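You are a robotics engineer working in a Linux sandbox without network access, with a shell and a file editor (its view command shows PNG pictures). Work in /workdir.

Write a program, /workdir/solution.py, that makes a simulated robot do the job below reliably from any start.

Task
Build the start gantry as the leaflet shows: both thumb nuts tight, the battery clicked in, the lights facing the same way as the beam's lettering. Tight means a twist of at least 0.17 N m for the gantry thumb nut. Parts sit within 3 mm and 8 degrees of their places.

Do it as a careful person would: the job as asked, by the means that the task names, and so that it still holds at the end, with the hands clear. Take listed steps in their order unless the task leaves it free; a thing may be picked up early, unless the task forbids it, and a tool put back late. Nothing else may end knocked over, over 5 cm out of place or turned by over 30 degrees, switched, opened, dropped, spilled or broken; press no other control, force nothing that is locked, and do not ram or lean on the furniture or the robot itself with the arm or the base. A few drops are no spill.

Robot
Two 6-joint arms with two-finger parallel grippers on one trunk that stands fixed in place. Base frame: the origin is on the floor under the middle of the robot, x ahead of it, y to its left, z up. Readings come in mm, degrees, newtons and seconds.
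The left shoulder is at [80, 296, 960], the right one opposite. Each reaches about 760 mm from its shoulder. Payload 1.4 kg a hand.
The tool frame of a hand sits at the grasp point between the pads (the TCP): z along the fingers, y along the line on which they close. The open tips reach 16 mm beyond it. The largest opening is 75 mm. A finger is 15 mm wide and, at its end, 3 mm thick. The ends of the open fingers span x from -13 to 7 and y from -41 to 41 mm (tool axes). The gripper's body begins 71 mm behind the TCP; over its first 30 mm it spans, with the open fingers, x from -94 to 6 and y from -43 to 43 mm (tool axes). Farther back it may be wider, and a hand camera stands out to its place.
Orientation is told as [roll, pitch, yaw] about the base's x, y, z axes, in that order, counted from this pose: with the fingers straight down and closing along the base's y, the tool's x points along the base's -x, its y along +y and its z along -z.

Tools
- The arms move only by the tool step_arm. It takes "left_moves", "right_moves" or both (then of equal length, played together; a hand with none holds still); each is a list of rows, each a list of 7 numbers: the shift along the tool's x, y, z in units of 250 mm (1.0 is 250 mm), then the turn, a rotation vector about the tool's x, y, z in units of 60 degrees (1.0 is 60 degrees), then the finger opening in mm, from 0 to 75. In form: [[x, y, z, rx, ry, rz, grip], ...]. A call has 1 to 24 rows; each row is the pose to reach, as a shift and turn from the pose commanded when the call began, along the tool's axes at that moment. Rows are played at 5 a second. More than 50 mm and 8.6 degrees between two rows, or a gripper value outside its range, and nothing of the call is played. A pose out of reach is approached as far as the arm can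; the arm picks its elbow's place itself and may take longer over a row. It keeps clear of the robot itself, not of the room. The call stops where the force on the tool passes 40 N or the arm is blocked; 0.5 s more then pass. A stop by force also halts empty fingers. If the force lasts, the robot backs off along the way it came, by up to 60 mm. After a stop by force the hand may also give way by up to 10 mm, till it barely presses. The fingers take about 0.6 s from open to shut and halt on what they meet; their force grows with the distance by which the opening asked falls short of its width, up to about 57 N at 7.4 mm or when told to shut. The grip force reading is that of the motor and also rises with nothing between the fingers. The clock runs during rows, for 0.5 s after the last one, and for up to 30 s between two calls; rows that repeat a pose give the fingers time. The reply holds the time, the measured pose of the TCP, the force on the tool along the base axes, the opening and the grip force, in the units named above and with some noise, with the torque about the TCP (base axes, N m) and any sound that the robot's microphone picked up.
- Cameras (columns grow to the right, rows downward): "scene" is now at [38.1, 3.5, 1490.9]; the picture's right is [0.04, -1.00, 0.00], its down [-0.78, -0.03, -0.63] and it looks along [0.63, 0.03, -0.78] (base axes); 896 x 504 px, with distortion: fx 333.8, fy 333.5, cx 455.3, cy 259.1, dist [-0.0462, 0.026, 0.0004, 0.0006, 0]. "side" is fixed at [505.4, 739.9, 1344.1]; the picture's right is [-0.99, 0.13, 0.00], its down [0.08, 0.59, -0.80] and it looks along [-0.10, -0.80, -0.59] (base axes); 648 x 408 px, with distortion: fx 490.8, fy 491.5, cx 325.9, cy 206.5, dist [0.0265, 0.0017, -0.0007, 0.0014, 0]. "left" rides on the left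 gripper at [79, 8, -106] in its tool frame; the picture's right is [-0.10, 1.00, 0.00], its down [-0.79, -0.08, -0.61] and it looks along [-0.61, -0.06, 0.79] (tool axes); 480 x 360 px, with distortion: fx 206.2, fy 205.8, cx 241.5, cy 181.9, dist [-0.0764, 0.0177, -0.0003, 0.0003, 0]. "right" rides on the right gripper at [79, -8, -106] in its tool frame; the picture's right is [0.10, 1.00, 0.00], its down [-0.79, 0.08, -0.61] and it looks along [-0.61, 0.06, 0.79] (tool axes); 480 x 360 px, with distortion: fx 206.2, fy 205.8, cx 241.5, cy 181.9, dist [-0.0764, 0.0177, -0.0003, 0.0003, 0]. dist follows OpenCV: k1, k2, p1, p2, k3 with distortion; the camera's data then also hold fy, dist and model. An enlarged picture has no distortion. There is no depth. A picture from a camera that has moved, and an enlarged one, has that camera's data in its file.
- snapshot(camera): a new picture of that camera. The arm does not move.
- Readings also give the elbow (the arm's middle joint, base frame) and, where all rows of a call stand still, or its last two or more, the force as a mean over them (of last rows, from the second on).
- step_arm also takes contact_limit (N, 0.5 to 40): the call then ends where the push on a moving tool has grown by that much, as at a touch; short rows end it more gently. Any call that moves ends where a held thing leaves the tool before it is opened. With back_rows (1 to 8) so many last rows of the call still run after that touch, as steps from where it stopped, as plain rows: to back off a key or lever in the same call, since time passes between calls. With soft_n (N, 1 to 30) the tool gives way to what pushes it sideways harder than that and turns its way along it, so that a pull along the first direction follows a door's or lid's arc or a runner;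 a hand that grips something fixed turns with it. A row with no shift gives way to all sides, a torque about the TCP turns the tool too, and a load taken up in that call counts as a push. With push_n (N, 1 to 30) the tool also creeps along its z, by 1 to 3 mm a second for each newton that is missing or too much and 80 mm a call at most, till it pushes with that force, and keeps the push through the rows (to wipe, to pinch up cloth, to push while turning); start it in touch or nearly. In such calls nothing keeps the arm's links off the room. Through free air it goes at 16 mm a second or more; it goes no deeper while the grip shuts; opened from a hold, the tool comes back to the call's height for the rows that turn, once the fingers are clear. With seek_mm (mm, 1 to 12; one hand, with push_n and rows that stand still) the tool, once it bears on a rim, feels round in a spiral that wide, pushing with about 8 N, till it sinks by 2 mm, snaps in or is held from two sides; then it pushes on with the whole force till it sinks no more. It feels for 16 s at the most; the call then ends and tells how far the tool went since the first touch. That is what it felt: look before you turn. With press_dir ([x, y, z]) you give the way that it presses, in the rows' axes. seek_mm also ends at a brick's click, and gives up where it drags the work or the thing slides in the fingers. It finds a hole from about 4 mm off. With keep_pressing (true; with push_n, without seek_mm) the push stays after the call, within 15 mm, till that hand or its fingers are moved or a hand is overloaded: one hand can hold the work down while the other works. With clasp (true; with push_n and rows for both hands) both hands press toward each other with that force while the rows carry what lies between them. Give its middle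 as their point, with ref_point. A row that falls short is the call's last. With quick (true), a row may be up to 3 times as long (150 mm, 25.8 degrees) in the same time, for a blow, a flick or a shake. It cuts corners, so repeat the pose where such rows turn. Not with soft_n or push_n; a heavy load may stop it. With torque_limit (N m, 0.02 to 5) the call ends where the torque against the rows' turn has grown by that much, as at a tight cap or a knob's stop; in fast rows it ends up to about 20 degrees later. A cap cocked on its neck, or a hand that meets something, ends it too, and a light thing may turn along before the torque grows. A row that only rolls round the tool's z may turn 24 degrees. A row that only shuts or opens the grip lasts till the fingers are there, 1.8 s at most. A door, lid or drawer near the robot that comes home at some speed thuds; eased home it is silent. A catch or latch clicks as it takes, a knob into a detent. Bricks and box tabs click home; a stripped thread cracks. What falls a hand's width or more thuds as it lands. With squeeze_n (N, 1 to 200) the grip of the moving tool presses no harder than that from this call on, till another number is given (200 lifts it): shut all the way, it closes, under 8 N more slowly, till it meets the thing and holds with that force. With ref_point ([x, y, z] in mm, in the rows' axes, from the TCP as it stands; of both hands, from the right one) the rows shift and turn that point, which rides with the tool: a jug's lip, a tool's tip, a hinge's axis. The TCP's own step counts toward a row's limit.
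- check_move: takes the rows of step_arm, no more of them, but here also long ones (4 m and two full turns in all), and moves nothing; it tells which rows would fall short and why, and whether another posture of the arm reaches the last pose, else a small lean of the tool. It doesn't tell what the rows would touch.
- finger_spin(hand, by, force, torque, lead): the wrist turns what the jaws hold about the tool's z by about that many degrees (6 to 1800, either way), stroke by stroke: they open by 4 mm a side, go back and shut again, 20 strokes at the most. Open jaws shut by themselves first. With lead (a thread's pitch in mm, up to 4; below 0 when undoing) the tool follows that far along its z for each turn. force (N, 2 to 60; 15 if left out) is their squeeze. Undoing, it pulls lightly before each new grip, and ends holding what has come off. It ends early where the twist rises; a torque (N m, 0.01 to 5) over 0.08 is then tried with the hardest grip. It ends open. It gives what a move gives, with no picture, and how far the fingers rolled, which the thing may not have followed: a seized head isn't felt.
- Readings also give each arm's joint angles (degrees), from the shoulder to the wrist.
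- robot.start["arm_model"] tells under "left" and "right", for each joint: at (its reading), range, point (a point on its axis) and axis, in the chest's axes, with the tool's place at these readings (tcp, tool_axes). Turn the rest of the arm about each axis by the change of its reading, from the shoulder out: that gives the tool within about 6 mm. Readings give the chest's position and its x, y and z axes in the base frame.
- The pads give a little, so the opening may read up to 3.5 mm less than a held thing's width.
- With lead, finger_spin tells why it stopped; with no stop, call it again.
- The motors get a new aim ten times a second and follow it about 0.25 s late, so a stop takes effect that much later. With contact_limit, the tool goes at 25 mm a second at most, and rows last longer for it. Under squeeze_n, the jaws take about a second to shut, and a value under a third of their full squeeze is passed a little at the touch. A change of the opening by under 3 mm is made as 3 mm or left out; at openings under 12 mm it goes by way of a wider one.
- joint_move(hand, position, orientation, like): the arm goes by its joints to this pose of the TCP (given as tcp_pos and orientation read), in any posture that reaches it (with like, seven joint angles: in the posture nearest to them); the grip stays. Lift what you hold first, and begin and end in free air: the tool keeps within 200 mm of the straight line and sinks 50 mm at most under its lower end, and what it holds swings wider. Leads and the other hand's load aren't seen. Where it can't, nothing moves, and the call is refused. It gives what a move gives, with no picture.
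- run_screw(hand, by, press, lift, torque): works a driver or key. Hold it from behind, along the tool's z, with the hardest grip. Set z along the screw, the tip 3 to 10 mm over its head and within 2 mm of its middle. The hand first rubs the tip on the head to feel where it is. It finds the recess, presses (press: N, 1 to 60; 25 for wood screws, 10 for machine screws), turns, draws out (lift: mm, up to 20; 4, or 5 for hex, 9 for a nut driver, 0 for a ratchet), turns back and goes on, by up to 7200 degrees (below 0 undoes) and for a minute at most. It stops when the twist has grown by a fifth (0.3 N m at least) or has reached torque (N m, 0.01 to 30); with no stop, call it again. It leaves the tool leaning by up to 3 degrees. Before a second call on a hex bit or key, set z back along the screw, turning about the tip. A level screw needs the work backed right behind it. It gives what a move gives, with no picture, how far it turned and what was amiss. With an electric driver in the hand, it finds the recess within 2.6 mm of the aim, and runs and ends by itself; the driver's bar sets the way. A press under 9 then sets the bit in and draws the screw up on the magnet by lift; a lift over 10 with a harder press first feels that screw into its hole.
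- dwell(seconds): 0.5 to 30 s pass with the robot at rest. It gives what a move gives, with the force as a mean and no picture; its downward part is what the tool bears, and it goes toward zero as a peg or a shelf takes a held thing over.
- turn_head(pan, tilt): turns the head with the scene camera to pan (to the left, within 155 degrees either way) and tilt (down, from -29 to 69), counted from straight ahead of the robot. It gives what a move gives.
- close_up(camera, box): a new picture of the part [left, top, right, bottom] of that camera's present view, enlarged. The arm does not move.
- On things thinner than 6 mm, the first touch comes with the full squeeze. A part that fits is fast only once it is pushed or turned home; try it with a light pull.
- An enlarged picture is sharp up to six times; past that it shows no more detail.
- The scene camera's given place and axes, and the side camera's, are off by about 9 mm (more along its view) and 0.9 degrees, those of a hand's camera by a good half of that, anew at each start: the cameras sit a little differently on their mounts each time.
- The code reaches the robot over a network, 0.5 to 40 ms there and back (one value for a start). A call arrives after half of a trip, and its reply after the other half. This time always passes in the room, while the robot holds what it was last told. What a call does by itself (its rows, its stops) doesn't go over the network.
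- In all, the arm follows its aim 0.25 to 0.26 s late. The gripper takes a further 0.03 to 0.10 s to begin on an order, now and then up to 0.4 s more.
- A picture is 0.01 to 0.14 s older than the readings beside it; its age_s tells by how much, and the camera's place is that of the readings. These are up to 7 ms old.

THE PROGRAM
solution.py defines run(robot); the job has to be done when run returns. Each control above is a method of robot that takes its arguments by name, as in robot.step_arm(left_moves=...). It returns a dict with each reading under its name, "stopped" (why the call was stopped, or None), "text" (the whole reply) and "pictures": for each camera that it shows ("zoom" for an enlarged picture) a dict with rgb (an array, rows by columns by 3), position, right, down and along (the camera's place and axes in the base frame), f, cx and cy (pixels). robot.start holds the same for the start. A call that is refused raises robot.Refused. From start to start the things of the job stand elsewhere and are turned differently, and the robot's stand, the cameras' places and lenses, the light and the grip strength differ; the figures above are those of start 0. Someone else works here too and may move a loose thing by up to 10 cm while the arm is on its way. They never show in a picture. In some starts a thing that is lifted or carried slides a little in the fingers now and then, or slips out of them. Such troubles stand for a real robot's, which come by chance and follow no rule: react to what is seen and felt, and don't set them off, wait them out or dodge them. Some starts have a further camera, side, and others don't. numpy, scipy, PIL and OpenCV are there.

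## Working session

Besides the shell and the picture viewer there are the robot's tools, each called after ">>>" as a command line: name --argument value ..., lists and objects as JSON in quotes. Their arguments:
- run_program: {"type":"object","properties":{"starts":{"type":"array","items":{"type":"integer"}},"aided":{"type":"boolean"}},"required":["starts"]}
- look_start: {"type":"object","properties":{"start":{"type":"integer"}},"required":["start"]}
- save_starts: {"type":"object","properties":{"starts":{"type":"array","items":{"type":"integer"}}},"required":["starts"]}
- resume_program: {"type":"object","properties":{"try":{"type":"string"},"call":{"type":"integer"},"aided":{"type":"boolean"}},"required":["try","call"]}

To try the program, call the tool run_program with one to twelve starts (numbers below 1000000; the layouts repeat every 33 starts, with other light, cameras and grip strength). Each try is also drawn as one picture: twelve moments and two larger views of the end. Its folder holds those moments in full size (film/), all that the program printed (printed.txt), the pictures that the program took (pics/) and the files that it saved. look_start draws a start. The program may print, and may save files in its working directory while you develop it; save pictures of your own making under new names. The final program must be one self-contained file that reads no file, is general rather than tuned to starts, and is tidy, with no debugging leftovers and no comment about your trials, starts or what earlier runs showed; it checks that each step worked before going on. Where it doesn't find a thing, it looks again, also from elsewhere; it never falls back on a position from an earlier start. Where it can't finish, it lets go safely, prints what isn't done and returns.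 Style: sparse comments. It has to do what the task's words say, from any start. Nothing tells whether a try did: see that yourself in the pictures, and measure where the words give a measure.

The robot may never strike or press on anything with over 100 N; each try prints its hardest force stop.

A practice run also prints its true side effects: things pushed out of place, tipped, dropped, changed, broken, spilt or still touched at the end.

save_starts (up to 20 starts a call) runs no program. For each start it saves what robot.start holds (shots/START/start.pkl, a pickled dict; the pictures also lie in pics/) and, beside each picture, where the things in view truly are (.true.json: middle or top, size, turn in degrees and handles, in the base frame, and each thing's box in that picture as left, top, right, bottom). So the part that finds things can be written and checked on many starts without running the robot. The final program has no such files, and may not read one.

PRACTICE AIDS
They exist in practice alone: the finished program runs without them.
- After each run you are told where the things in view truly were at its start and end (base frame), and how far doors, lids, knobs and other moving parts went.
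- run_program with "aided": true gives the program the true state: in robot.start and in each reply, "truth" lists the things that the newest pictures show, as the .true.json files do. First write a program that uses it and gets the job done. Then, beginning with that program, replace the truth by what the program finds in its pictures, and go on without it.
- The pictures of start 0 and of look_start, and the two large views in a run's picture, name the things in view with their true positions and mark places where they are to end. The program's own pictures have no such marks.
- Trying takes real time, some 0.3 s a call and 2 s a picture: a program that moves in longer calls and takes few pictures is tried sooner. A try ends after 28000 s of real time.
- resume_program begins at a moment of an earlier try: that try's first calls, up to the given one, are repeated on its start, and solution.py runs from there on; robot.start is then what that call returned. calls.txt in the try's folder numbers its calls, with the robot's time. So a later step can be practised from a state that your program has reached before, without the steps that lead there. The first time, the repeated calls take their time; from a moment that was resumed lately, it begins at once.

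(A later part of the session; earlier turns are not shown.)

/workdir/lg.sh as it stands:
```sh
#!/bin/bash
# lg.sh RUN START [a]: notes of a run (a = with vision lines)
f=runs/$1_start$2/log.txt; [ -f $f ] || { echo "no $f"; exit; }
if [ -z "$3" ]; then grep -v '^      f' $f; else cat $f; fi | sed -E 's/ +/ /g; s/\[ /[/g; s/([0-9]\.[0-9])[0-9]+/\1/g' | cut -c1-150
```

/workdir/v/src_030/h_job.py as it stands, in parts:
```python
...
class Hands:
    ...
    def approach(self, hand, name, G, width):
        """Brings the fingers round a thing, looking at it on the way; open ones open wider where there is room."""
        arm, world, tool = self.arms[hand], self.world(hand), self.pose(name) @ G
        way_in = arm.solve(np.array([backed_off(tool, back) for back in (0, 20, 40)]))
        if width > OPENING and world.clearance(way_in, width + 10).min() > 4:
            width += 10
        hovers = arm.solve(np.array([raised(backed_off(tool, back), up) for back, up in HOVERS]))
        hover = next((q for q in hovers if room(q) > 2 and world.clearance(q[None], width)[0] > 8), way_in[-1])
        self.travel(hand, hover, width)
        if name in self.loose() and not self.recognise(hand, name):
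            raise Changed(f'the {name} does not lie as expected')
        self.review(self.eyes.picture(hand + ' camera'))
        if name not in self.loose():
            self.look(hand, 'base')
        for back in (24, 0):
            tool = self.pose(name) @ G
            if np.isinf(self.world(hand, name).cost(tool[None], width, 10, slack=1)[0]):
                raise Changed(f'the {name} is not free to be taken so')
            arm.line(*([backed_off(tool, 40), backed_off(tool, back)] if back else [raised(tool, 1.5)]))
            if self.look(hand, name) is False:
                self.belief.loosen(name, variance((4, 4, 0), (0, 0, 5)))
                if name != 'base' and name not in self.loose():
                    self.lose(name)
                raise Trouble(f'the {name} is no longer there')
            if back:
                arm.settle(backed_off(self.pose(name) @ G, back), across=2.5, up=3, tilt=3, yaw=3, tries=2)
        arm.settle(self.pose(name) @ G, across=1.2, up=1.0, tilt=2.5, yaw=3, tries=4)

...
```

>>> run_program --starts '[37,38,41,49,52,55,56,58,59,62,63,65]'

```text
start 37: the program ran to its end; ended at 1410 s after 1242 calls; force stops 0; side effects: none; picture: runs/030_start37/film.png
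truly, at the start (base frame, mm): gantry base middle [499.0, 63.0, 820.0], turned -88.0 degrees; gantry beam middle [415.0, 154.0, 751.0], turned 91.0 degrees; truss tower middle [506.0, 299.0, 800.0], turned -106.0 degrees; truss tower middle [683.0, 275.0, 800.0], turned -89.0 degrees; red start light middle [504.0, -174.0, 760.0], turned -84.0 degrees; yellow start light middle [552.0, -215.0, 760.0], turned -5.0 degrees; green start light middle [406.0, -31.0, 760.0], turned 114.0 degrees; chequered flag middle [384.0, -204.0, 784.0], turned -141.0 degrees; gantry thumb nut middle [625.0, 267.0, 746.0], turned 103.0 degrees; gantry thumb nut middle [310.0, -38.0, 746.0], turned -4.0 degrees; block battery middle [576.0, 80.0, 749.0], turned -160.0 degrees; start gantry leaflet middle [701.0, 8.0, 883.0], turned -91.0 degrees
truly, at the end (base frame, mm): gantry base middle [398.0, 30.0, 820.0], turned -89.0 degrees; gantry beam middle [398.0, 29.0, 878.0], turned 91.0 degrees; truss tower middle [395.0, 155.0, 807.0], turned -89.0 degrees; truss tower middle [401.0, -95.0, 807.0], turned -179.0 degrees; red start light middle [400.0, 0.0, 891.0], turned 92.0 degrees; yellow start light middle [399.0, 30.0, 891.0], turned 92.0 degrees; green start light middle [399.0, 59.0, 891.0], turned 91.0 degrees; chequered flag middle [396.0, 116.0, 915.0], turned 91.0 degrees; gantry thumb nut middle [396.0, 155.0, 889.0], turned 119.0 degrees; gantry thumb nut middle [401.0, -95.0, 889.0], turned -104.0 degrees; block battery middle [399.0, -43.0, 906.0], turned 91.0 degrees
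truly, parts that move: pedal bin lid turns from 0 (shut) to 94 (open) degrees: -0 at the start, -0 to -0 on the way, -0 at the end
The gantry is built.
t 1409 cpu 86

start 38: the program ran to its end; ended at 1289 s after 1127 calls; force stops 0; side effects: none; picture: runs/030_start38/film.png
truly, at the start (base frame, mm): gantry base middle [537.0, 24.0, 820.0], turned -78.0 degrees; gantry beam middle [392.0, 213.0, 751.0], turned -94.0 degrees; truss tower middle [507.0, 268.0, 800.0], turned -77.0 degrees; truss tower middle [456.0, 373.0, 800.0], turned -105.0 degrees; red start light middle [337.0, -215.0, 760.0], turned -58.0 degrees; yellow start light middle [424.0, -47.0, 760.0], turned 86.0 degrees; green start light middle [507.0, -284.0, 760.0], turned 12.0 degrees; chequered flag middle [481.0, -356.0, 784.0], turned 38.0 degrees; gantry thumb nut middle [474.0, 221.0, 746.0], turned 61.0 degrees; gantry thumb nut middle [449.0, 463.0, 746.0], turned -157.0 degrees; block battery middle [338.0, 451.0, 749.0], turned -99.0 degrees; start gantry leaflet middle [707.0, 100.0, 883.0], turned -92.0 degrees
truly, at the end (base frame, mm): gantry base middle [351.0, 32.0, 820.0], turned -90.0 degrees; gantry beam middle [351.0, 33.0, 878.0], turned 90.0 degrees; truss tower middle [350.0, 158.0, 807.0], turned -90.0 degrees; truss tower middle [351.0, -92.0, 807.0], turned -180.0 degrees; red start light middle [352.0, 3.0, 891.0], turned 90.0 degrees; yellow start light middle [352.0, 33.0, 891.0], turned 88.0 degrees; green start light middle [352.0, 63.0, 891.0], turned 91.0 degrees; chequered flag middle [351.0, 119.0, 915.0], turned 89.0 degrees; gantry thumb nut middle [351.0, 157.0, 889.0], turned 45.0 degrees; gantry thumb nut middle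 [351.0, -93.0, 889.0], turned 140.0 degrees; block battery middle [351.0, -40.0, 907.0], turned 90.0 degrees
truly, parts that move: pedal bin lid turns from 0 (shut) to 94 (open) degrees: -0 at the start, -0 to -0 on the way, -0 at the end
The gantry is built.
t 1288 cpu 70

start 41: the program ran to its end; ended at 1303 s after 1104 calls; force stops 0; side effects: none; picture: runs/030_start41/film.png
truly, at the start (base frame, mm): gantry base middle [460.0, -30.0, 820.0], turned -90.0 degrees; gantry beam middle [309.0, -153.0, 751.0], turned -99.0 degrees; truss tower middle [398.0, 169.0, 800.0], turned -82.0 degrees; truss tower middle [537.0, 208.0, 800.0], turned -99.0 degrees; red start light middle [375.0, -246.0, 760.0], turned 102.0 degrees; yellow start light middle [453.0, -230.0, 760.0], turned 101.0 degrees; green start light middle [559.0, 30.0, 760.0], turned -1.0 degrees; chequered flag middle [502.0, -404.0, 784.0], turned -116.0 degrees; gantry thumb nut middle [485.0, 209.0, 746.0], turned -150.0 degrees; gantry thumb nut middle [329.0, 43.0, 746.0], turned 65.0 degrees; block battery middle [537.0, -126.0, 749.0], turned 99.0 degrees; start gantry leaflet middle [662.0, -30.0, 883.0], turned -90.0 degrees
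truly, at the end (base frame, mm): gantry base middle [406.0, -16.0, 820.0], turned -89.0 degrees; gantry beam middle [405.0, -16.0, 878.0], turned -90.0 degrees; truss tower middle [407.0, -141.0, 807.0], turned -89.0 degrees; truss tower middle [404.0, 110.0, 807.0], turned -89.0 degrees; red start light middle [404.0, 14.0, 891.0], turned -88.0 degrees; yellow start light middle [404.0, -16.0, 891.0], turned -90.0 degrees; green start light middle [404.0, -46.0, 891.0], turned -89.0 degrees; chequered flag middle [406.0, -102.0, 915.0], turned -89.0 degrees; gantry thumb nut middle [405.0, 109.0, 889.0], turned -168.0 degrees; gantry thumb nut middle [407.0, -141.0, 889.0], turned -37.0 degrees; block battery middle [405.0, 56.0, 906.0], turned 91.0 degrees
truly, parts that move: pedal bin lid turns from 0 (shut) to 94 (open) degrees: -0 at the start, -0 to -0 on the way, -0 at the end
The gantry is built.
t 1302 cpu 74

start 49: the program ran to its end; ended at 260 s after 204 calls; force stops 0; side effects: none; picture: runs/030_start49/film.png
truly, at the start (base frame, mm): gantry base middle [494.0, 16.0, 820.0], turned -87.0 degrees; gantry beam middle [418.0, -110.0, 751.0], turned -91.0 degrees; truss tower middle [568.0, 214.0, 800.0], turned -104.0 degrees; truss tower middle [580.0, 152.0, 800.0], turned -83.0 degrees; red start light middle [555.0, -320.0, 760.0], turned -115.0 degrees; yellow start light middle [333.0, -123.0, 760.0], turned -105.0 degrees; green start light middle [486.0, -187.0, 760.0], turned 134.0 degrees; chequered flag middle [332.0, -237.0, 784.0], turned 25.0 degrees; gantry thumb nut middle [583.0, 79.0, 746.0], turned -119.0 degrees; gantry thumb nut middle [510.0, 302.0, 746.0], turned -85.0 degrees; block battery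 middle [366.0, 163.0, 749.0], turned -131.0 degrees; start gantry leaflet middle [700.0, -8.0, 883.0], turned -89.0 degrees
truly, at the end (base frame, mm): gantry base middle [403.0, -34.0, 820.0], turned -86.0 degrees; gantry beam middle [378.0, -419.0, 751.0], turned 119.0 degrees; truss tower middle [588.0, 297.0, 752.0], turned -104.0 degrees; truss tower middle [552.0, 219.0, 752.0], turned -62.0 degrees; red start light middle [555.0, -320.0, 760.0], turned -115.0 degrees; yellow start light middle [333.0, -123.0, 760.0], turned -105.0 degrees; green start light middle [486.0, -187.0, 760.0], turned 134.0 degrees; chequered flag middle [332.0, -237.0, 784.0], turned 25.0 degrees; gantry thumb nut middle [341.0, 279.0, 746.0], turned -176.0 degrees; gantry thumb nut middle [440.0, 335.0, 746.0], turned -70.0 degrees; block battery middle [366.0, 163.0, 749.0], turned -131.0 degrees
truly, parts that move: pedal bin lid turns from 0 (shut) to 94 (open) degrees: -0 at the start, -0 to -0 on the way, -0 at the end
Could not go on: no way was found to bring the tower 1 to its place.
Not done: tower 1, tower 2, beam, nut 1, nut 2, battery, red light, green light, yellow light, flag.
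t 260 cpu 39

start 52: the program ran to its end; ended at 1368 s after 1170 calls; force stops 0; side effects: none; picture: runs/030_start52/film.png
truly, at the start (base frame, mm): gantry base middle [482.0, 141.0, 820.0], turned -107.0 degrees; gantry beam middle [366.0, 124.0, 751.0], turned 87.0 degrees; truss tower middle [468.0, 332.0, 800.0], turned -88.0 degrees; truss tower middle [557.0, 374.0, 800.0], turned -57.0 degrees; red start light middle [376.0, -71.0, 760.0], turned -120.0 degrees; yellow start light middle [359.0, -202.0, 760.0], turned -48.0 degrees; green start light middle [298.0, 18.0, 760.0], turned -76.0 degrees; chequered flag middle [527.0, -127.0, 784.0], turned 0.0 degrees; gantry thumb nut middle [300.0, 74.0, 746.0], turned 63.0 degrees; gantry thumb nut middle [275.0, 438.0, 746.0], turned -129.0 degrees; block battery middle [379.0, 375.0, 749.0], turned -25.0 degrees; start gantry leaflet middle [651.0, 112.0, 883.0], turned -91.0 degrees
truly, at the end (base frame, mm): gantry base middle [382.0, 77.0, 820.0], turned -102.0 degrees; gantry beam middle [381.0, 78.0, 878.0], turned 78.0 degrees; truss tower middle [356.0, -45.0, 807.0], turned -102.0 degrees; truss tower middle [407.0, 200.0, 807.0], turned -102.0 degrees; red start light middle [377.0, 48.0, 891.0], turned 78.0 degrees; yellow start light middle [383.0, 77.0, 891.0], turned 79.0 degrees; green start light middle [389.0, 107.0, 891.0], turned 78.0 degrees; chequered flag middle [399.0, 162.0, 915.0], turned 79.0 degrees; gantry thumb nut middle [356.0, -45.0, 889.0], turned 31.0 degrees; gantry thumb nut middle [407.0, 200.0, 889.0], turned 89.0 degrees; block battery middle [367.0, 7.0, 906.0], turned 79.0 degrees
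truly, parts that move: pedal bin lid turns from 0 (shut) to 94 (open) degrees: -0 at the start, -0 to -0 on the way, -0 at the end
The gantry is built.
t 1366 cpu 81

start 55: the program ran to its end; ended at 1377 s after 1216 calls; force stops 0; side effects: none; picture: runs/030_start55/film.png
truly, at the start (base frame, mm): gantry base middle [495.0, 96.0, 820.0], turned -105.0 degrees; gantry beam middle [378.0, 86.0, 751.0], turned -94.0 degrees; truss tower middle [587.0, 318.0, 800.0], turned -114.0 degrees; truss tower middle [432.0, 355.0, 800.0], turned -116.0 degrees; red start light middle [544.0, -185.0, 760.0], turned 31.0 degrees; yellow start light middle [575.0, -290.0, 760.0], turned 133.0 degrees; green start light middle [297.0, -393.0, 760.0], turned -115.0 degrees; chequered flag middle [478.0, -109.0, 784.0], turned -77.0 degrees; gantry thumb nut middle [297.0, -84.0, 746.0], turned -30.0 degrees; gantry thumb nut middle [513.0, 419.0, 746.0], turned -118.0 degrees; block battery middle [309.0, 446.0, 749.0], turned 91.0 degrees; start gantry leaflet middle [662.0, 70.0, 883.0], turned -90.0 degrees
truly, at the end (base frame, mm): gantry base middle [387.0, 52.0, 820.0], turned -93.0 degrees; gantry beam middle [386.0, 53.0, 878.0], turned -93.0 degrees; truss tower middle [394.0, 177.0, 807.0], turned -93.0 degrees; truss tower middle [380.0, -72.0, 807.0], turned 177.0 degrees; red start light middle [387.0, 82.0, 891.0], turned -94.0 degrees; yellow start light middle [385.0, 53.0, 891.0], turned -93.0 degrees; green start light middle [383.0, 23.0, 891.0], turned -92.0 degrees; chequered flag middle [382.0, -33.0, 915.0], turned -92.0 degrees; gantry thumb nut middle [394.0, 177.0, 889.0], turned 59.0 degrees; gantry thumb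 nut middle [380.0, -72.0, 889.0], turned -153.0 degrees; block battery middle [391.0, 124.0, 906.0], turned 87.0 degrees
truly, parts that move: pedal bin lid turns from 0 (shut) to 94 (open) degrees: -0 at the start, -0 to -0 on the way, -0 at the end
The gantry is built.
t 1375 cpu 94

start 56: the program ran to its end; ended at 1627 s after 1396 calls; force stops 0; side effects: none; picture: runs/030_start56/film.png
truly, at the start (base frame, mm): gantry base middle [557.0, 39.0, 820.0], turned -82.0 degrees; gantry beam middle [399.0, 80.0, 751.0], turned -94.0 degrees; truss tower middle [517.0, 356.0, 800.0], turned -106.0 degrees; truss tower middle [628.0, 263.0, 800.0], turned -91.0 degrees; red start light middle [434.0, -280.0, 760.0], turned -164.0 degrees; yellow start light middle [386.0, -97.0, 760.0], turned 117.0 degrees; green start light middle [554.0, -152.0, 760.0], turned 33.0 degrees; chequered flag middle [563.0, -332.0, 784.0], turned -105.0 degrees; gantry thumb nut middle [463.0, -16.0, 746.0], turned -142.0 degrees; gantry thumb nut middle [603.0, 403.0, 746.0], turned 149.0 degrees; block battery middle [568.0, 226.0, 749.0], turned -73.0 degrees
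truly, at the end (base frame, mm): gantry base middle [382.0, 29.0, 820.0], turned -89.0 degrees; gantry beam middle [382.0, 28.0, 878.0], turned -89.0 degrees; truss tower middle [384.0, -96.0, 807.0], turned -179.0 degrees; truss tower middle [380.0, 154.0, 807.0], turned -89.0 degrees; red start light middle [380.0, 58.0, 891.0], turned -88.0 degrees; yellow start light middle [381.0, 28.0, 891.0], turned -90.0 degrees; green start light middle [381.0, -2.0, 891.0], turned -90.0 degrees; chequered flag middle [384.0, -58.0, 915.0], turned -88.0 degrees; gantry thumb nut middle [384.0, -96.0, 889.0], turned -151.0 degrees; gantry thumb nut middle [381.0, 154.0, 889.0], turned 109.0 degrees; block battery middle [381.0, 100.0, 906.0], turned 91.0 degrees
truly, parts that move: pedal bin lid turns from 0 (shut) to 94 (open) degrees: -0 at the start, -0 to -0 on the way, -0 at the end
The gantry is built.
t 1625 cpu 124

start 58: the program ran to its end; ended at 1275 s after 1114 calls; force stops 0; side effects: none; picture: runs/030_start58/film.png
truly, at the start (base frame, mm): gantry base middle [432.0, 70.0, 820.0], turned -110.0 degrees; gantry beam middle [265.0, -61.0, 751.0], turned -84.0 degrees; truss tower middle [504.0, 265.0, 800.0], turned -66.0 degrees; truss tower middle [415.0, 268.0, 800.0], turned -78.0 degrees; red start light middle [422.0, -187.0, 760.0], turned -118.0 degrees; yellow start light middle [282.0, -348.0, 760.0], turned -77.0 degrees; green start light middle [331.0, -138.0, 760.0], turned 141.0 degrees; chequered flag middle [470.0, -295.0, 784.0], turned -123.0 degrees; gantry thumb nut middle [319.0, 346.0, 746.0], turned -82.0 degrees; gantry thumb nut middle [634.0, 316.0, 746.0], turned 147.0 degrees; block battery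 middle [262.0, 258.0, 749.0], turned 107.0 degrees; start gantry leaflet middle [612.0, 0.0, 883.0], turned -89.0 degrees
truly, at the end (base frame, mm): gantry base middle [392.0, 47.0, 820.0], turned -90.0 degrees; gantry beam middle [392.0, 46.0, 878.0], turned -89.0 degrees; truss tower middle [390.0, 172.0, 807.0], turned 0.0 degrees; truss tower middle [392.0, -78.0, 807.0], turned -180.0 degrees; red start light middle [390.0, 76.0, 891.0], turned -89.0 degrees; yellow start light middle [390.0, 46.0, 891.0], turned -89.0 degrees; green start light middle [390.0, 16.0, 891.0], turned -89.0 degrees; chequered flag middle [392.0, -40.0, 915.0], turned -90.0 degrees; gantry thumb nut middle [393.0, -78.0, 889.0], turned 149.0 degrees; gantry thumb nut middle [391.0, 172.0, 889.0], turned 130.0 degrees; block battery middle [391.0, 118.0, 906.0], turned 91.0 degrees
truly, parts that move: pedal bin lid turns from 0 (shut) to 94 (open) degrees: -0 at the start, -0 to -0 on the way, -0 at the end
The gantry is built.
t 1274 cpu 75

start 59: the program ran to its end; ended at 1260 s after 1098 calls; force stops 0; side effects: gantry flag is still touched; picture: runs/030_start59/film.png
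truly, at the start (base frame, mm): gantry base middle [480.0, 80.0, 820.0], turned -89.0 degrees; gantry beam middle [344.0, 132.0, 751.0], turned 94.0 degrees; truss tower middle [394.0, 340.0, 800.0], turned -75.0 degrees; truss tower middle [557.0, 405.0, 800.0], turned -67.0 degrees; red start light middle [452.0, -213.0, 760.0], turned 59.0 degrees; yellow start light middle [548.0, 26.0, 760.0], turned 179.0 degrees; green start light middle [509.0, -117.0, 760.0], turned 60.0 degrees; chequered flag middle [590.0, -229.0, 784.0], turned -42.0 degrees; gantry thumb nut middle [559.0, 350.0, 746.0], turned 155.0 degrees; gantry thumb nut middle [366.0, 412.0, 746.0], turned 83.0 degrees; block battery middle [270.0, 34.0, 749.0], turned 167.0 degrees
truly, at the end (base frame, mm): gantry base middle [429.0, 55.0, 820.0], turned -95.0 degrees; gantry beam middle [428.0, 54.0, 878.0], turned 85.0 degrees; truss tower middle [419.0, -70.0, 807.0], turned -95.0 degrees; truss tower middle [439.0, 179.0, 807.0], turned -94.0 degrees; red start light middle [428.0, 24.0, 891.0], turned 85.0 degrees; yellow start light middle [430.0, 54.0, 891.0], turned 84.0 degrees; green start light middle [432.0, 84.0, 891.0], turned 85.0 degrees; chequered flag middle [591.0, -228.0, 811.0], turned -42.0 degrees; gantry thumb nut middle [439.0, 179.0, 889.0], turned 110.0 degrees; gantry thumb nut middle [419.0, -70.0, 889.0], turned -48.0 degrees; block battery middle [423.0, -18.0, 906.0], turned -95.0 degrees; start gantry leaflet middle [667.0, 52.0, 883.0], turned -90.0 degrees
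truly, parts that move: pedal bin lid turns from 0 (shut) to 94 (open) degrees: -0 at the start, -0 to -0 on the way, -0 at the end
Could not go on: no place was found to put the flag down.
Could not go on: no place was found to put the flag down.
Not done: flag.
t 1260 cpu 80

start 62: the program ran to its end; ended at 1257 s after 1105 calls; force stops 0; side effects: none; picture: runs/030_start62/film.png
truly, at the start (base frame, mm): gantry base middle [428.0, -52.0, 820.0], turned -80.0 degrees; gantry beam middle [297.0, -6.0, 751.0], turned -97.0 degrees; truss tower middle [548.0, 235.0, 800.0], turned -89.0 degrees; truss tower middle [476.0, 211.0, 800.0], turned -69.0 degrees; red start light middle [372.0, -243.0, 760.0], turned -110.0 degrees; yellow start light middle [571.0, -399.0, 760.0], turned 45.0 degrees; green start light middle [262.0, -188.0, 760.0], turned 63.0 degrees; chequered flag middle [519.0, -291.0, 784.0], turned 105.0 degrees; gantry thumb nut middle [485.0, 142.0, 746.0], turned 143.0 degrees; gantry thumb nut middle [394.0, 235.0, 746.0], turned -98.0 degrees; block battery middle [282.0, 238.0, 749.0], turned -86.0 degrees; start gantry leaflet middle [658.0, -13.0, 883.0], turned -89.0 degrees
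truly, at the end (base frame, mm): gantry base middle [427.0, -52.0, 820.0], turned -80.0 degrees; gantry beam middle [427.0, -53.0, 878.0], turned 100.0 degrees; truss tower middle [449.0, -175.0, 807.0], turned -170.0 degrees; truss tower middle [406.0, 71.0, 807.0], turned 11.0 degrees; red start light middle [433.0, -82.0, 891.0], turned 100.0 degrees; yellow start light middle [428.0, -53.0, 891.0], turned 100.0 degrees; green start light middle [423.0, -23.0, 891.0], turned 100.0 degrees; chequered flag middle [413.0, 32.0, 915.0], turned 100.0 degrees; gantry thumb nut middle [406.0, 71.0, 889.0], turned 113.0 degrees; gantry thumb nut middle [449.0, -176.0, 889.0], turned -169.0 degrees; block battery middle [439.0, -124.0, 906.0], turned -81.0 degrees
The gantry is built.
t 1256 cpu 74

start 63: the program ran to its end; ended at 1284 s after 1093 calls; force stops 0; side effects: none; picture: runs/030_start63/film.png
truly, at the start (base frame, mm): gantry base middle [528.0, -74.0, 820.0], turned -74.0 degrees; gantry beam middle [403.0, -164.0, 751.0], turned 95.0 degrees; truss tower middle [560.0, 136.0, 800.0], turned -58.0 degrees; truss tower middle [501.0, 212.0, 800.0], turned -65.0 degrees; red start light middle [429.0, -345.0, 760.0], turned -123.0 degrees; yellow start light middle [504.0, -447.0, 760.0], turned -45.0 degrees; green start light middle [569.0, -524.0, 760.0], turned 18.0 degrees; chequered flag middle [515.0, -315.0, 784.0], turned 28.0 degrees; gantry thumb nut middle [420.0, 217.0, 746.0], turned 121.0 degrees; gantry thumb nut middle [330.0, 119.0, 746.0], turned -18.0 degrees; block battery middle [403.0, 95.0, 749.0], turned -93.0 degrees; start gantry leaflet middle [710.0, 9.0, 883.0], turned -91.0 degrees
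truly, at the end (base frame, mm): gantry base middle [418.0, -2.0, 820.0], turned -90.0 degrees; gantry beam middle [418.0, -3.0, 878.0], turned 90.0 degrees; truss tower middle [418.0, -127.0, 807.0], turned -90.0 degrees; truss tower middle [418.0, 123.0, 807.0], turned -90.0 degrees; red start light middle [419.0, -32.0, 891.0], turned 89.0 degrees; yellow start light middle [419.0, -3.0, 891.0], turned 89.0 degrees; green start light middle [419.0, 27.0, 891.0], turned 90.0 degrees; chequered flag middle [417.0, 83.0, 915.0], turned 91.0 degrees; gantry thumb nut middle [418.0, 123.0, 889.0], turned 35.0 degrees; gantry thumb nut middle [418.0, -127.0, 889.0], turned -97.0 degrees; block battery middle [418.0, -75.0, 906.0], turned -90.0 degrees
The gantry is built.
t 1283 cpu 79

start 65: the program ran to its end; ended at 302 s after 200 calls; force stops 0; side effects: none; picture: runs/030_start65/film.png
truly, at the start (base frame, mm): gantry base middle [524.0, 148.0, 820.0], turned 73.0 degrees; gantry beam middle [399.0, 204.0, 751.0], turned -95.0 degrees; truss tower middle [656.0, 353.0, 800.0], turned -62.0 degrees; truss tower middle [505.0, 410.0, 800.0], turned -97.0 degrees; red start light middle [606.0, -265.0, 760.0], turned 143.0 degrees; yellow start light middle [539.0, -112.0, 760.0], turned 106.0 degrees; green start light middle [364.0, -10.0, 760.0], turned -154.0 degrees; chequered flag middle [356.0, -90.0, 784.0], turned 92.0 degrees; gantry thumb nut middle [359.0, 504.0, 746.0], turned 123.0 degrees; gantry thumb nut middle [338.0, 233.0, 746.0], turned -27.0 degrees; block battery middle [493.0, 340.0, 749.0], turned -77.0 degrees
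truly, at the end (base frame, mm): gantry base middle [524.0, 148.0, 820.0], turned 73.0 degrees; gantry beam middle [376.0, 321.0, 751.0], turned 119.0 degrees; truss tower middle [656.0, 353.0, 800.0], turned -62.0 degrees; truss tower middle [505.0, 410.0, 800.0], turned -97.0 degrees; red start light middle [606.0, -265.0, 760.0], turned 143.0 degrees; yellow start light middle [539.0, -112.0, 760.0], turned 106.0 degrees; green start light middle [531.0, -388.0, 760.0], turned 89.0 degrees; chequered flag middle [356.0, -90.0, 784.0], turned 92.0 degrees; gantry thumb nut middle [359.0, 504.0, 746.0], turned 123.0 degrees; gantry thumb nut middle [338.0, 233.0, 746.0], turned -27.0 degrees; block battery middle [493.0, 340.0, 749.0], turned -77.0 degrees
Could not go on: the place for the base is not clear.
Not done: tower 1, tower 2, beam, nut 1, nut 2, battery, red light, green light, yellow light, flag.
t 295 cpu 140
```

```bash
cd /workdir; ./lg.sh 030 49 | cut -c1-130; echo; ./lg.sh 030 65 | cut -c1-130; echo; ./lg.sh 030 59 | tail -18 | cut -c1-130
```

```text
 70 [57] site [400. -30.] 95 cost 8.6 from [493.6 17.8]
 70 [57] site beam [28.2 26.5]
 70 [57] == staging beam blocking True later None right 6.1 to [380. -420. 740.]
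 90 [66] width 25.7 of 26 force 53.2
 108 [77] put down at height -1.5 off [-3.5 1.6 0.1 0.3 0.7 0.0]
 112 [81] == nut 2 blocks tower 1: left 7.8 to [440. 340. 739.5]
 130 [93] width 24.6 of 25.2 force 54.0
 140 [104] put down at height 0.7 off [-3.7 -0.6 0.9 0.0 0.8 0.0]
 144 [108] == nut 1 blocks tower 1: left 7.9 to [340. 280. 739.5]
 160 [121] width 24.6 of 25.2 force 52.9
 178 [133] put down at height 1.8 off [-3.0 -0.6 2.1 0.1 0.9 -0.0]
 182 [137] leaving tower 1 None
 212 [162] width 5.5 of 6 force 52.7
 213 [163] width 5.5 of 6 force 52.8
 214 [164] carry sag {'left': np.float64(7.4), 'right': np.float64(8.1)} weight {'left': 4.0, 'right': 4.0} off [-1.1 -0.1 -7.4 0.
 216 [165] carry sag {'left': np.float64(-0.5), 'right': np.float64(1.1)} weight {'left': np.float64(6.1), 'right': np.float64(6.3
 219 [166] carry sag {'left': np.float64(-3.8), 'right': np.float64(-2.1)} weight {'left': np.float64(6.1), 'right': np.float64(6.
 221 [167] carry sag {'left': np.float64(-7.0), 'right': np.float64(-4.3)} weight {'left': np.float64(6.1), 'right': np.float64(6.
 232 [176] base off site [1.6 -1.4 -0.1 -0.0 0.2 -0.4]
 232 [176] leaving tower 1 None
 232 [177] TROUBLE no way was found to bring the tower 1 to its place
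 237 [181] TROUBLE no way was found to bring the tower 1 to its place
 240 [185] TROUBLE no way was found to bring the tower 1 to its place
 242 [189] TROUBLE no way was found to bring the tower 1 to its place
 245 [193] TROUBLE no way was found to bring the tower 1 to its place
 248 [197] TROUBLE no way was found to bring the tower 1 to its place
 251 [201] TROUBLE no way was found to bring the tower 1 to its place

 69 [55] site [380. 30.] 90 cost 13.8 from [525.4 145.3]
 69 [55] site beam [48.1 50.1]
 69 [55] == staging beam blocking True later None left 6.3 to [380. 320. 740.]
 92 [67] width 25.4 of 26 force 56.9
 107 [78] put down at height -2.7 off [-6.0 0.1 -0.1 0.1 1.5 -0.1]
 111 [82] == staging green light blocking True later None right 5.6 to [538.5 -380. 740. ]
 135 [98] width 23.0 of 24 force 57.6
 148 [109] put down at height 5.7 off [0.9 -0.5 5.6 0.0 -0.0 -0.2]
 152 [113] leaving flag None
 157 [116] TROUBLE the place for the base is not clear
 159 [120] site [380. 10.] 90 cost 8.1 from [525.1 148.2]
 159 [120] site beam [43.4 46.1]
 159 [120] leaving flag None
 159 [121] TROUBLE the place for the base is not clear
 167 [125] site [380. 10.] 90 cost 8.1 from [525.1 148.2]
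 167 [125] site beam [43.4 46.1]
 167 [125] leaving flag None
 167 [126] TROUBLE the place for the base is not clear
 175 [130] site [380. 10.] 90 cost 8.1 from [525.1 148.2]
 175 [130] site beam [43.4 46.1]
 175 [130] leaving flag None
 175 [131] TROUBLE the place for the base is not clear
 184 [135] site [380. 10.] 90 cost 8.1 from [525.1 148.2]
 184 [135] site beam [43.4 46.1]
 184 [135] leaving flag None
 184 [136] TROUBLE the place for the base is not clear
 192 [140] site [380. 10.] 90 cost 8.1 from [525.1 148.2]
 192 [140] site beam [43.4 46.1]
 192 [140] leaving flag None
 192 [141] TROUBLE the place for the base is not clear
 201 [145] site [380. 10.] 90 cost 8.1 from [525.1 148.2]
 201 [145] site beam [43.4 46.1]
 201 [145] leaving flag None
 201 [146] TROUBLE the place for the base is not clear
 210 [150] site [380. 10.] 90 cost 8.1 from [525.1 148.2]
 210 [150] site beam [43.4 46.1]
 210 [150] leaving flag None
 210 [151] TROUBLE the place for the base is not clear
 219 [155] site [380. 10.] 90 cost 8.1 from [525.1 148.2]
 219 [155] site beam [43.4 46.1]
 219 [155] leaving flag None
 219 [156] TROUBLE the place for the base is not clear
 228 [160] site [380. 10.] 90 cost 8.1 from [525.1 148.2]
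 228 [160] site beam [43.4 46.1]
 228 [160] leaving flag None
 228 [161] TROUBLE the place for the base is not clear
 236 [165] site [380. 10.] 90 cost 8.1 from [525.1 148.2]
 236 [165] site beam [43.4 46.1]
 236 [165] leaving flag None
 236 [166] TROUBLE the place for the base is not clear
 244 [170] site [380. 10.] 90 cost 8.1 from [525.1 148.2]
 244 [170] site beam [43.4 46.1]
 244 [170] leaving flag None
 244 [171] TROUBLE the place for the base is not clear
 253 [175] site [380. 10.] 90 cost 8.1 from [525.1 148.2]
 253 [175] site beam [43.4 46.1]
 253 [175] leaving flag None
 253 [176] TROUBLE the place for the base is not clear
 261 [180] site [380. 10.] 90 cost 8.1 from [525.1 148.2]
 261 [180] site beam [43.4 46.1]
 261 [180] leaving flag None
 261 [181] TROUBLE the place for the base is not clear
 269 [185] site [380. 10.] 90 cost 8.1 from [525.1 148.2]
 269 [185] site beam [43.4 46.1]
 269 [185] leaving flag None
 269 [186] TROUBLE the place for the base is not clear
 278 [190] site [380. 10.] 90 cost 8.1 from [525.1 148.2]
 278 [190] site beam [43.4 46.1]
 278 [190] leaving flag None
 278 [191] TROUBLE the place for the base is not clear
 287 [195] site [380. 10.] 90 cost 8.1 from [525.1 148.2]
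 287 [195] site beam [43.4 46.1]
 287 [195] leaving flag None
 287 [196] TROUBLE the place for the base is not clear
 295 [200] site [380. 10.] 90 cost 8.1 from [525.1 148.2]
 295 [200] site beam [43.4 46.1]
 295 [200] leaving flag None
 295 [201] TROUBLE the place for the base is not clear

 1206 [1038] pressed [0.1 0.2 0.4 1.0 0.7 -0.4]
 1212 [1046] seated ['right camera', 'left camera'] [1.0 0.3 0.3 0.8 -1.1 0.0]
 1212 [1047] == flag: right cost 2.4 tilt 30 stop None
 1232 [1061] width 16.8 of 18 force 57.2
 1233 [1063] TROUBLE no place was found to put the flag down
 1236 [1066] TROUBLE no place was found to put the flag down
 1238 [1069] TROUBLE no place was found to put the flag down
 1240 [1072] TROUBLE no place was found to put the flag down
 1242 [1075] TROUBLE no place was found to put the flag down
 1244 [1078] TROUBLE no place was found to put the flag down
 1246 [1081] TROUBLE no place was found to put the flag down
 1246 [1081] TROUBLE no place was found to put the flag down
 1249 [1084] TROUBLE no place was found to put the flag down
 1251 [1087] TROUBLE no place was found to put the flag down
 1253 [1090] TROUBLE no place was found to put the flag down
 1255 [1093] TROUBLE no place was found to put the flag down
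 1257 [1096] TROUBLE no place was found to put the flag down
 1260 [1099] TROUBLE no place was found to put the flag down
```

```bash
cd /workdir; for s in 37 38 41 52 55 56 58 59 62 63; do echo "## $s: $(./lg.sh 030 $s | grep -E 'TROUBLE|REFUSED|afresh|shove|gone|thud|blocked|fell short|left the' | sed -E 's/^ ?([0-9]+) \[[0-9]+\]/\1/; s/TROUBLE the/T/; s/does not lie as expected/unexp/' | cut -c1-60 | head -10 | tr '\n' '|')"; done
```

```text
## 37: 
## 38: 
## 41: 
## 52: 
## 55: 338 T nut 1 is not free to be taken so|340 ['nut 2'] seem gone in scene camera|340 ['nut 2'] seem gone in scene camera|
## 56: 277 SAYS stopped in row 8 (left hand): the held thing left t|289 TROUBLE stopped in row 8 (left hand): the held thing lef|387 == shove nut 2 right 5.4 tilt 30 by [-0. -93. 0.] 3|592 T nut 1 is not free to be taken so|626 == shove nut 2 left 4.6 tilt 30 by [46.5 80.5 0. ] 3|665 T nut 1 unexp|669 == shove nut 1 right 9.7 tilt 30 by [26.5 45.9 0. ] 3|682 T nut 1 unexp|
## 58: 55 calibration starts afresh|1064 ['yellow light'] seem gone in scene camera|
## 59: 261 ['nut 1'] seem gone in scene camera|314 ['green light'] seem gone in scene camera|1233 TROUBLE no place was found to put the flag down|1236 TROUBLE no place was found to put the flag down|1238 TROUBLE no place was found to put the flag down|1240 TROUBLE no place was found to put the flag down|1242 TROUBLE no place was found to put the flag down|1244 TROUBLE no place was found to put the flag down|1246 TROUBLE no place was found to put the flag down|1246 TROUBLE no place was found to put the flag down|
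## 62: 
## 63: 
```

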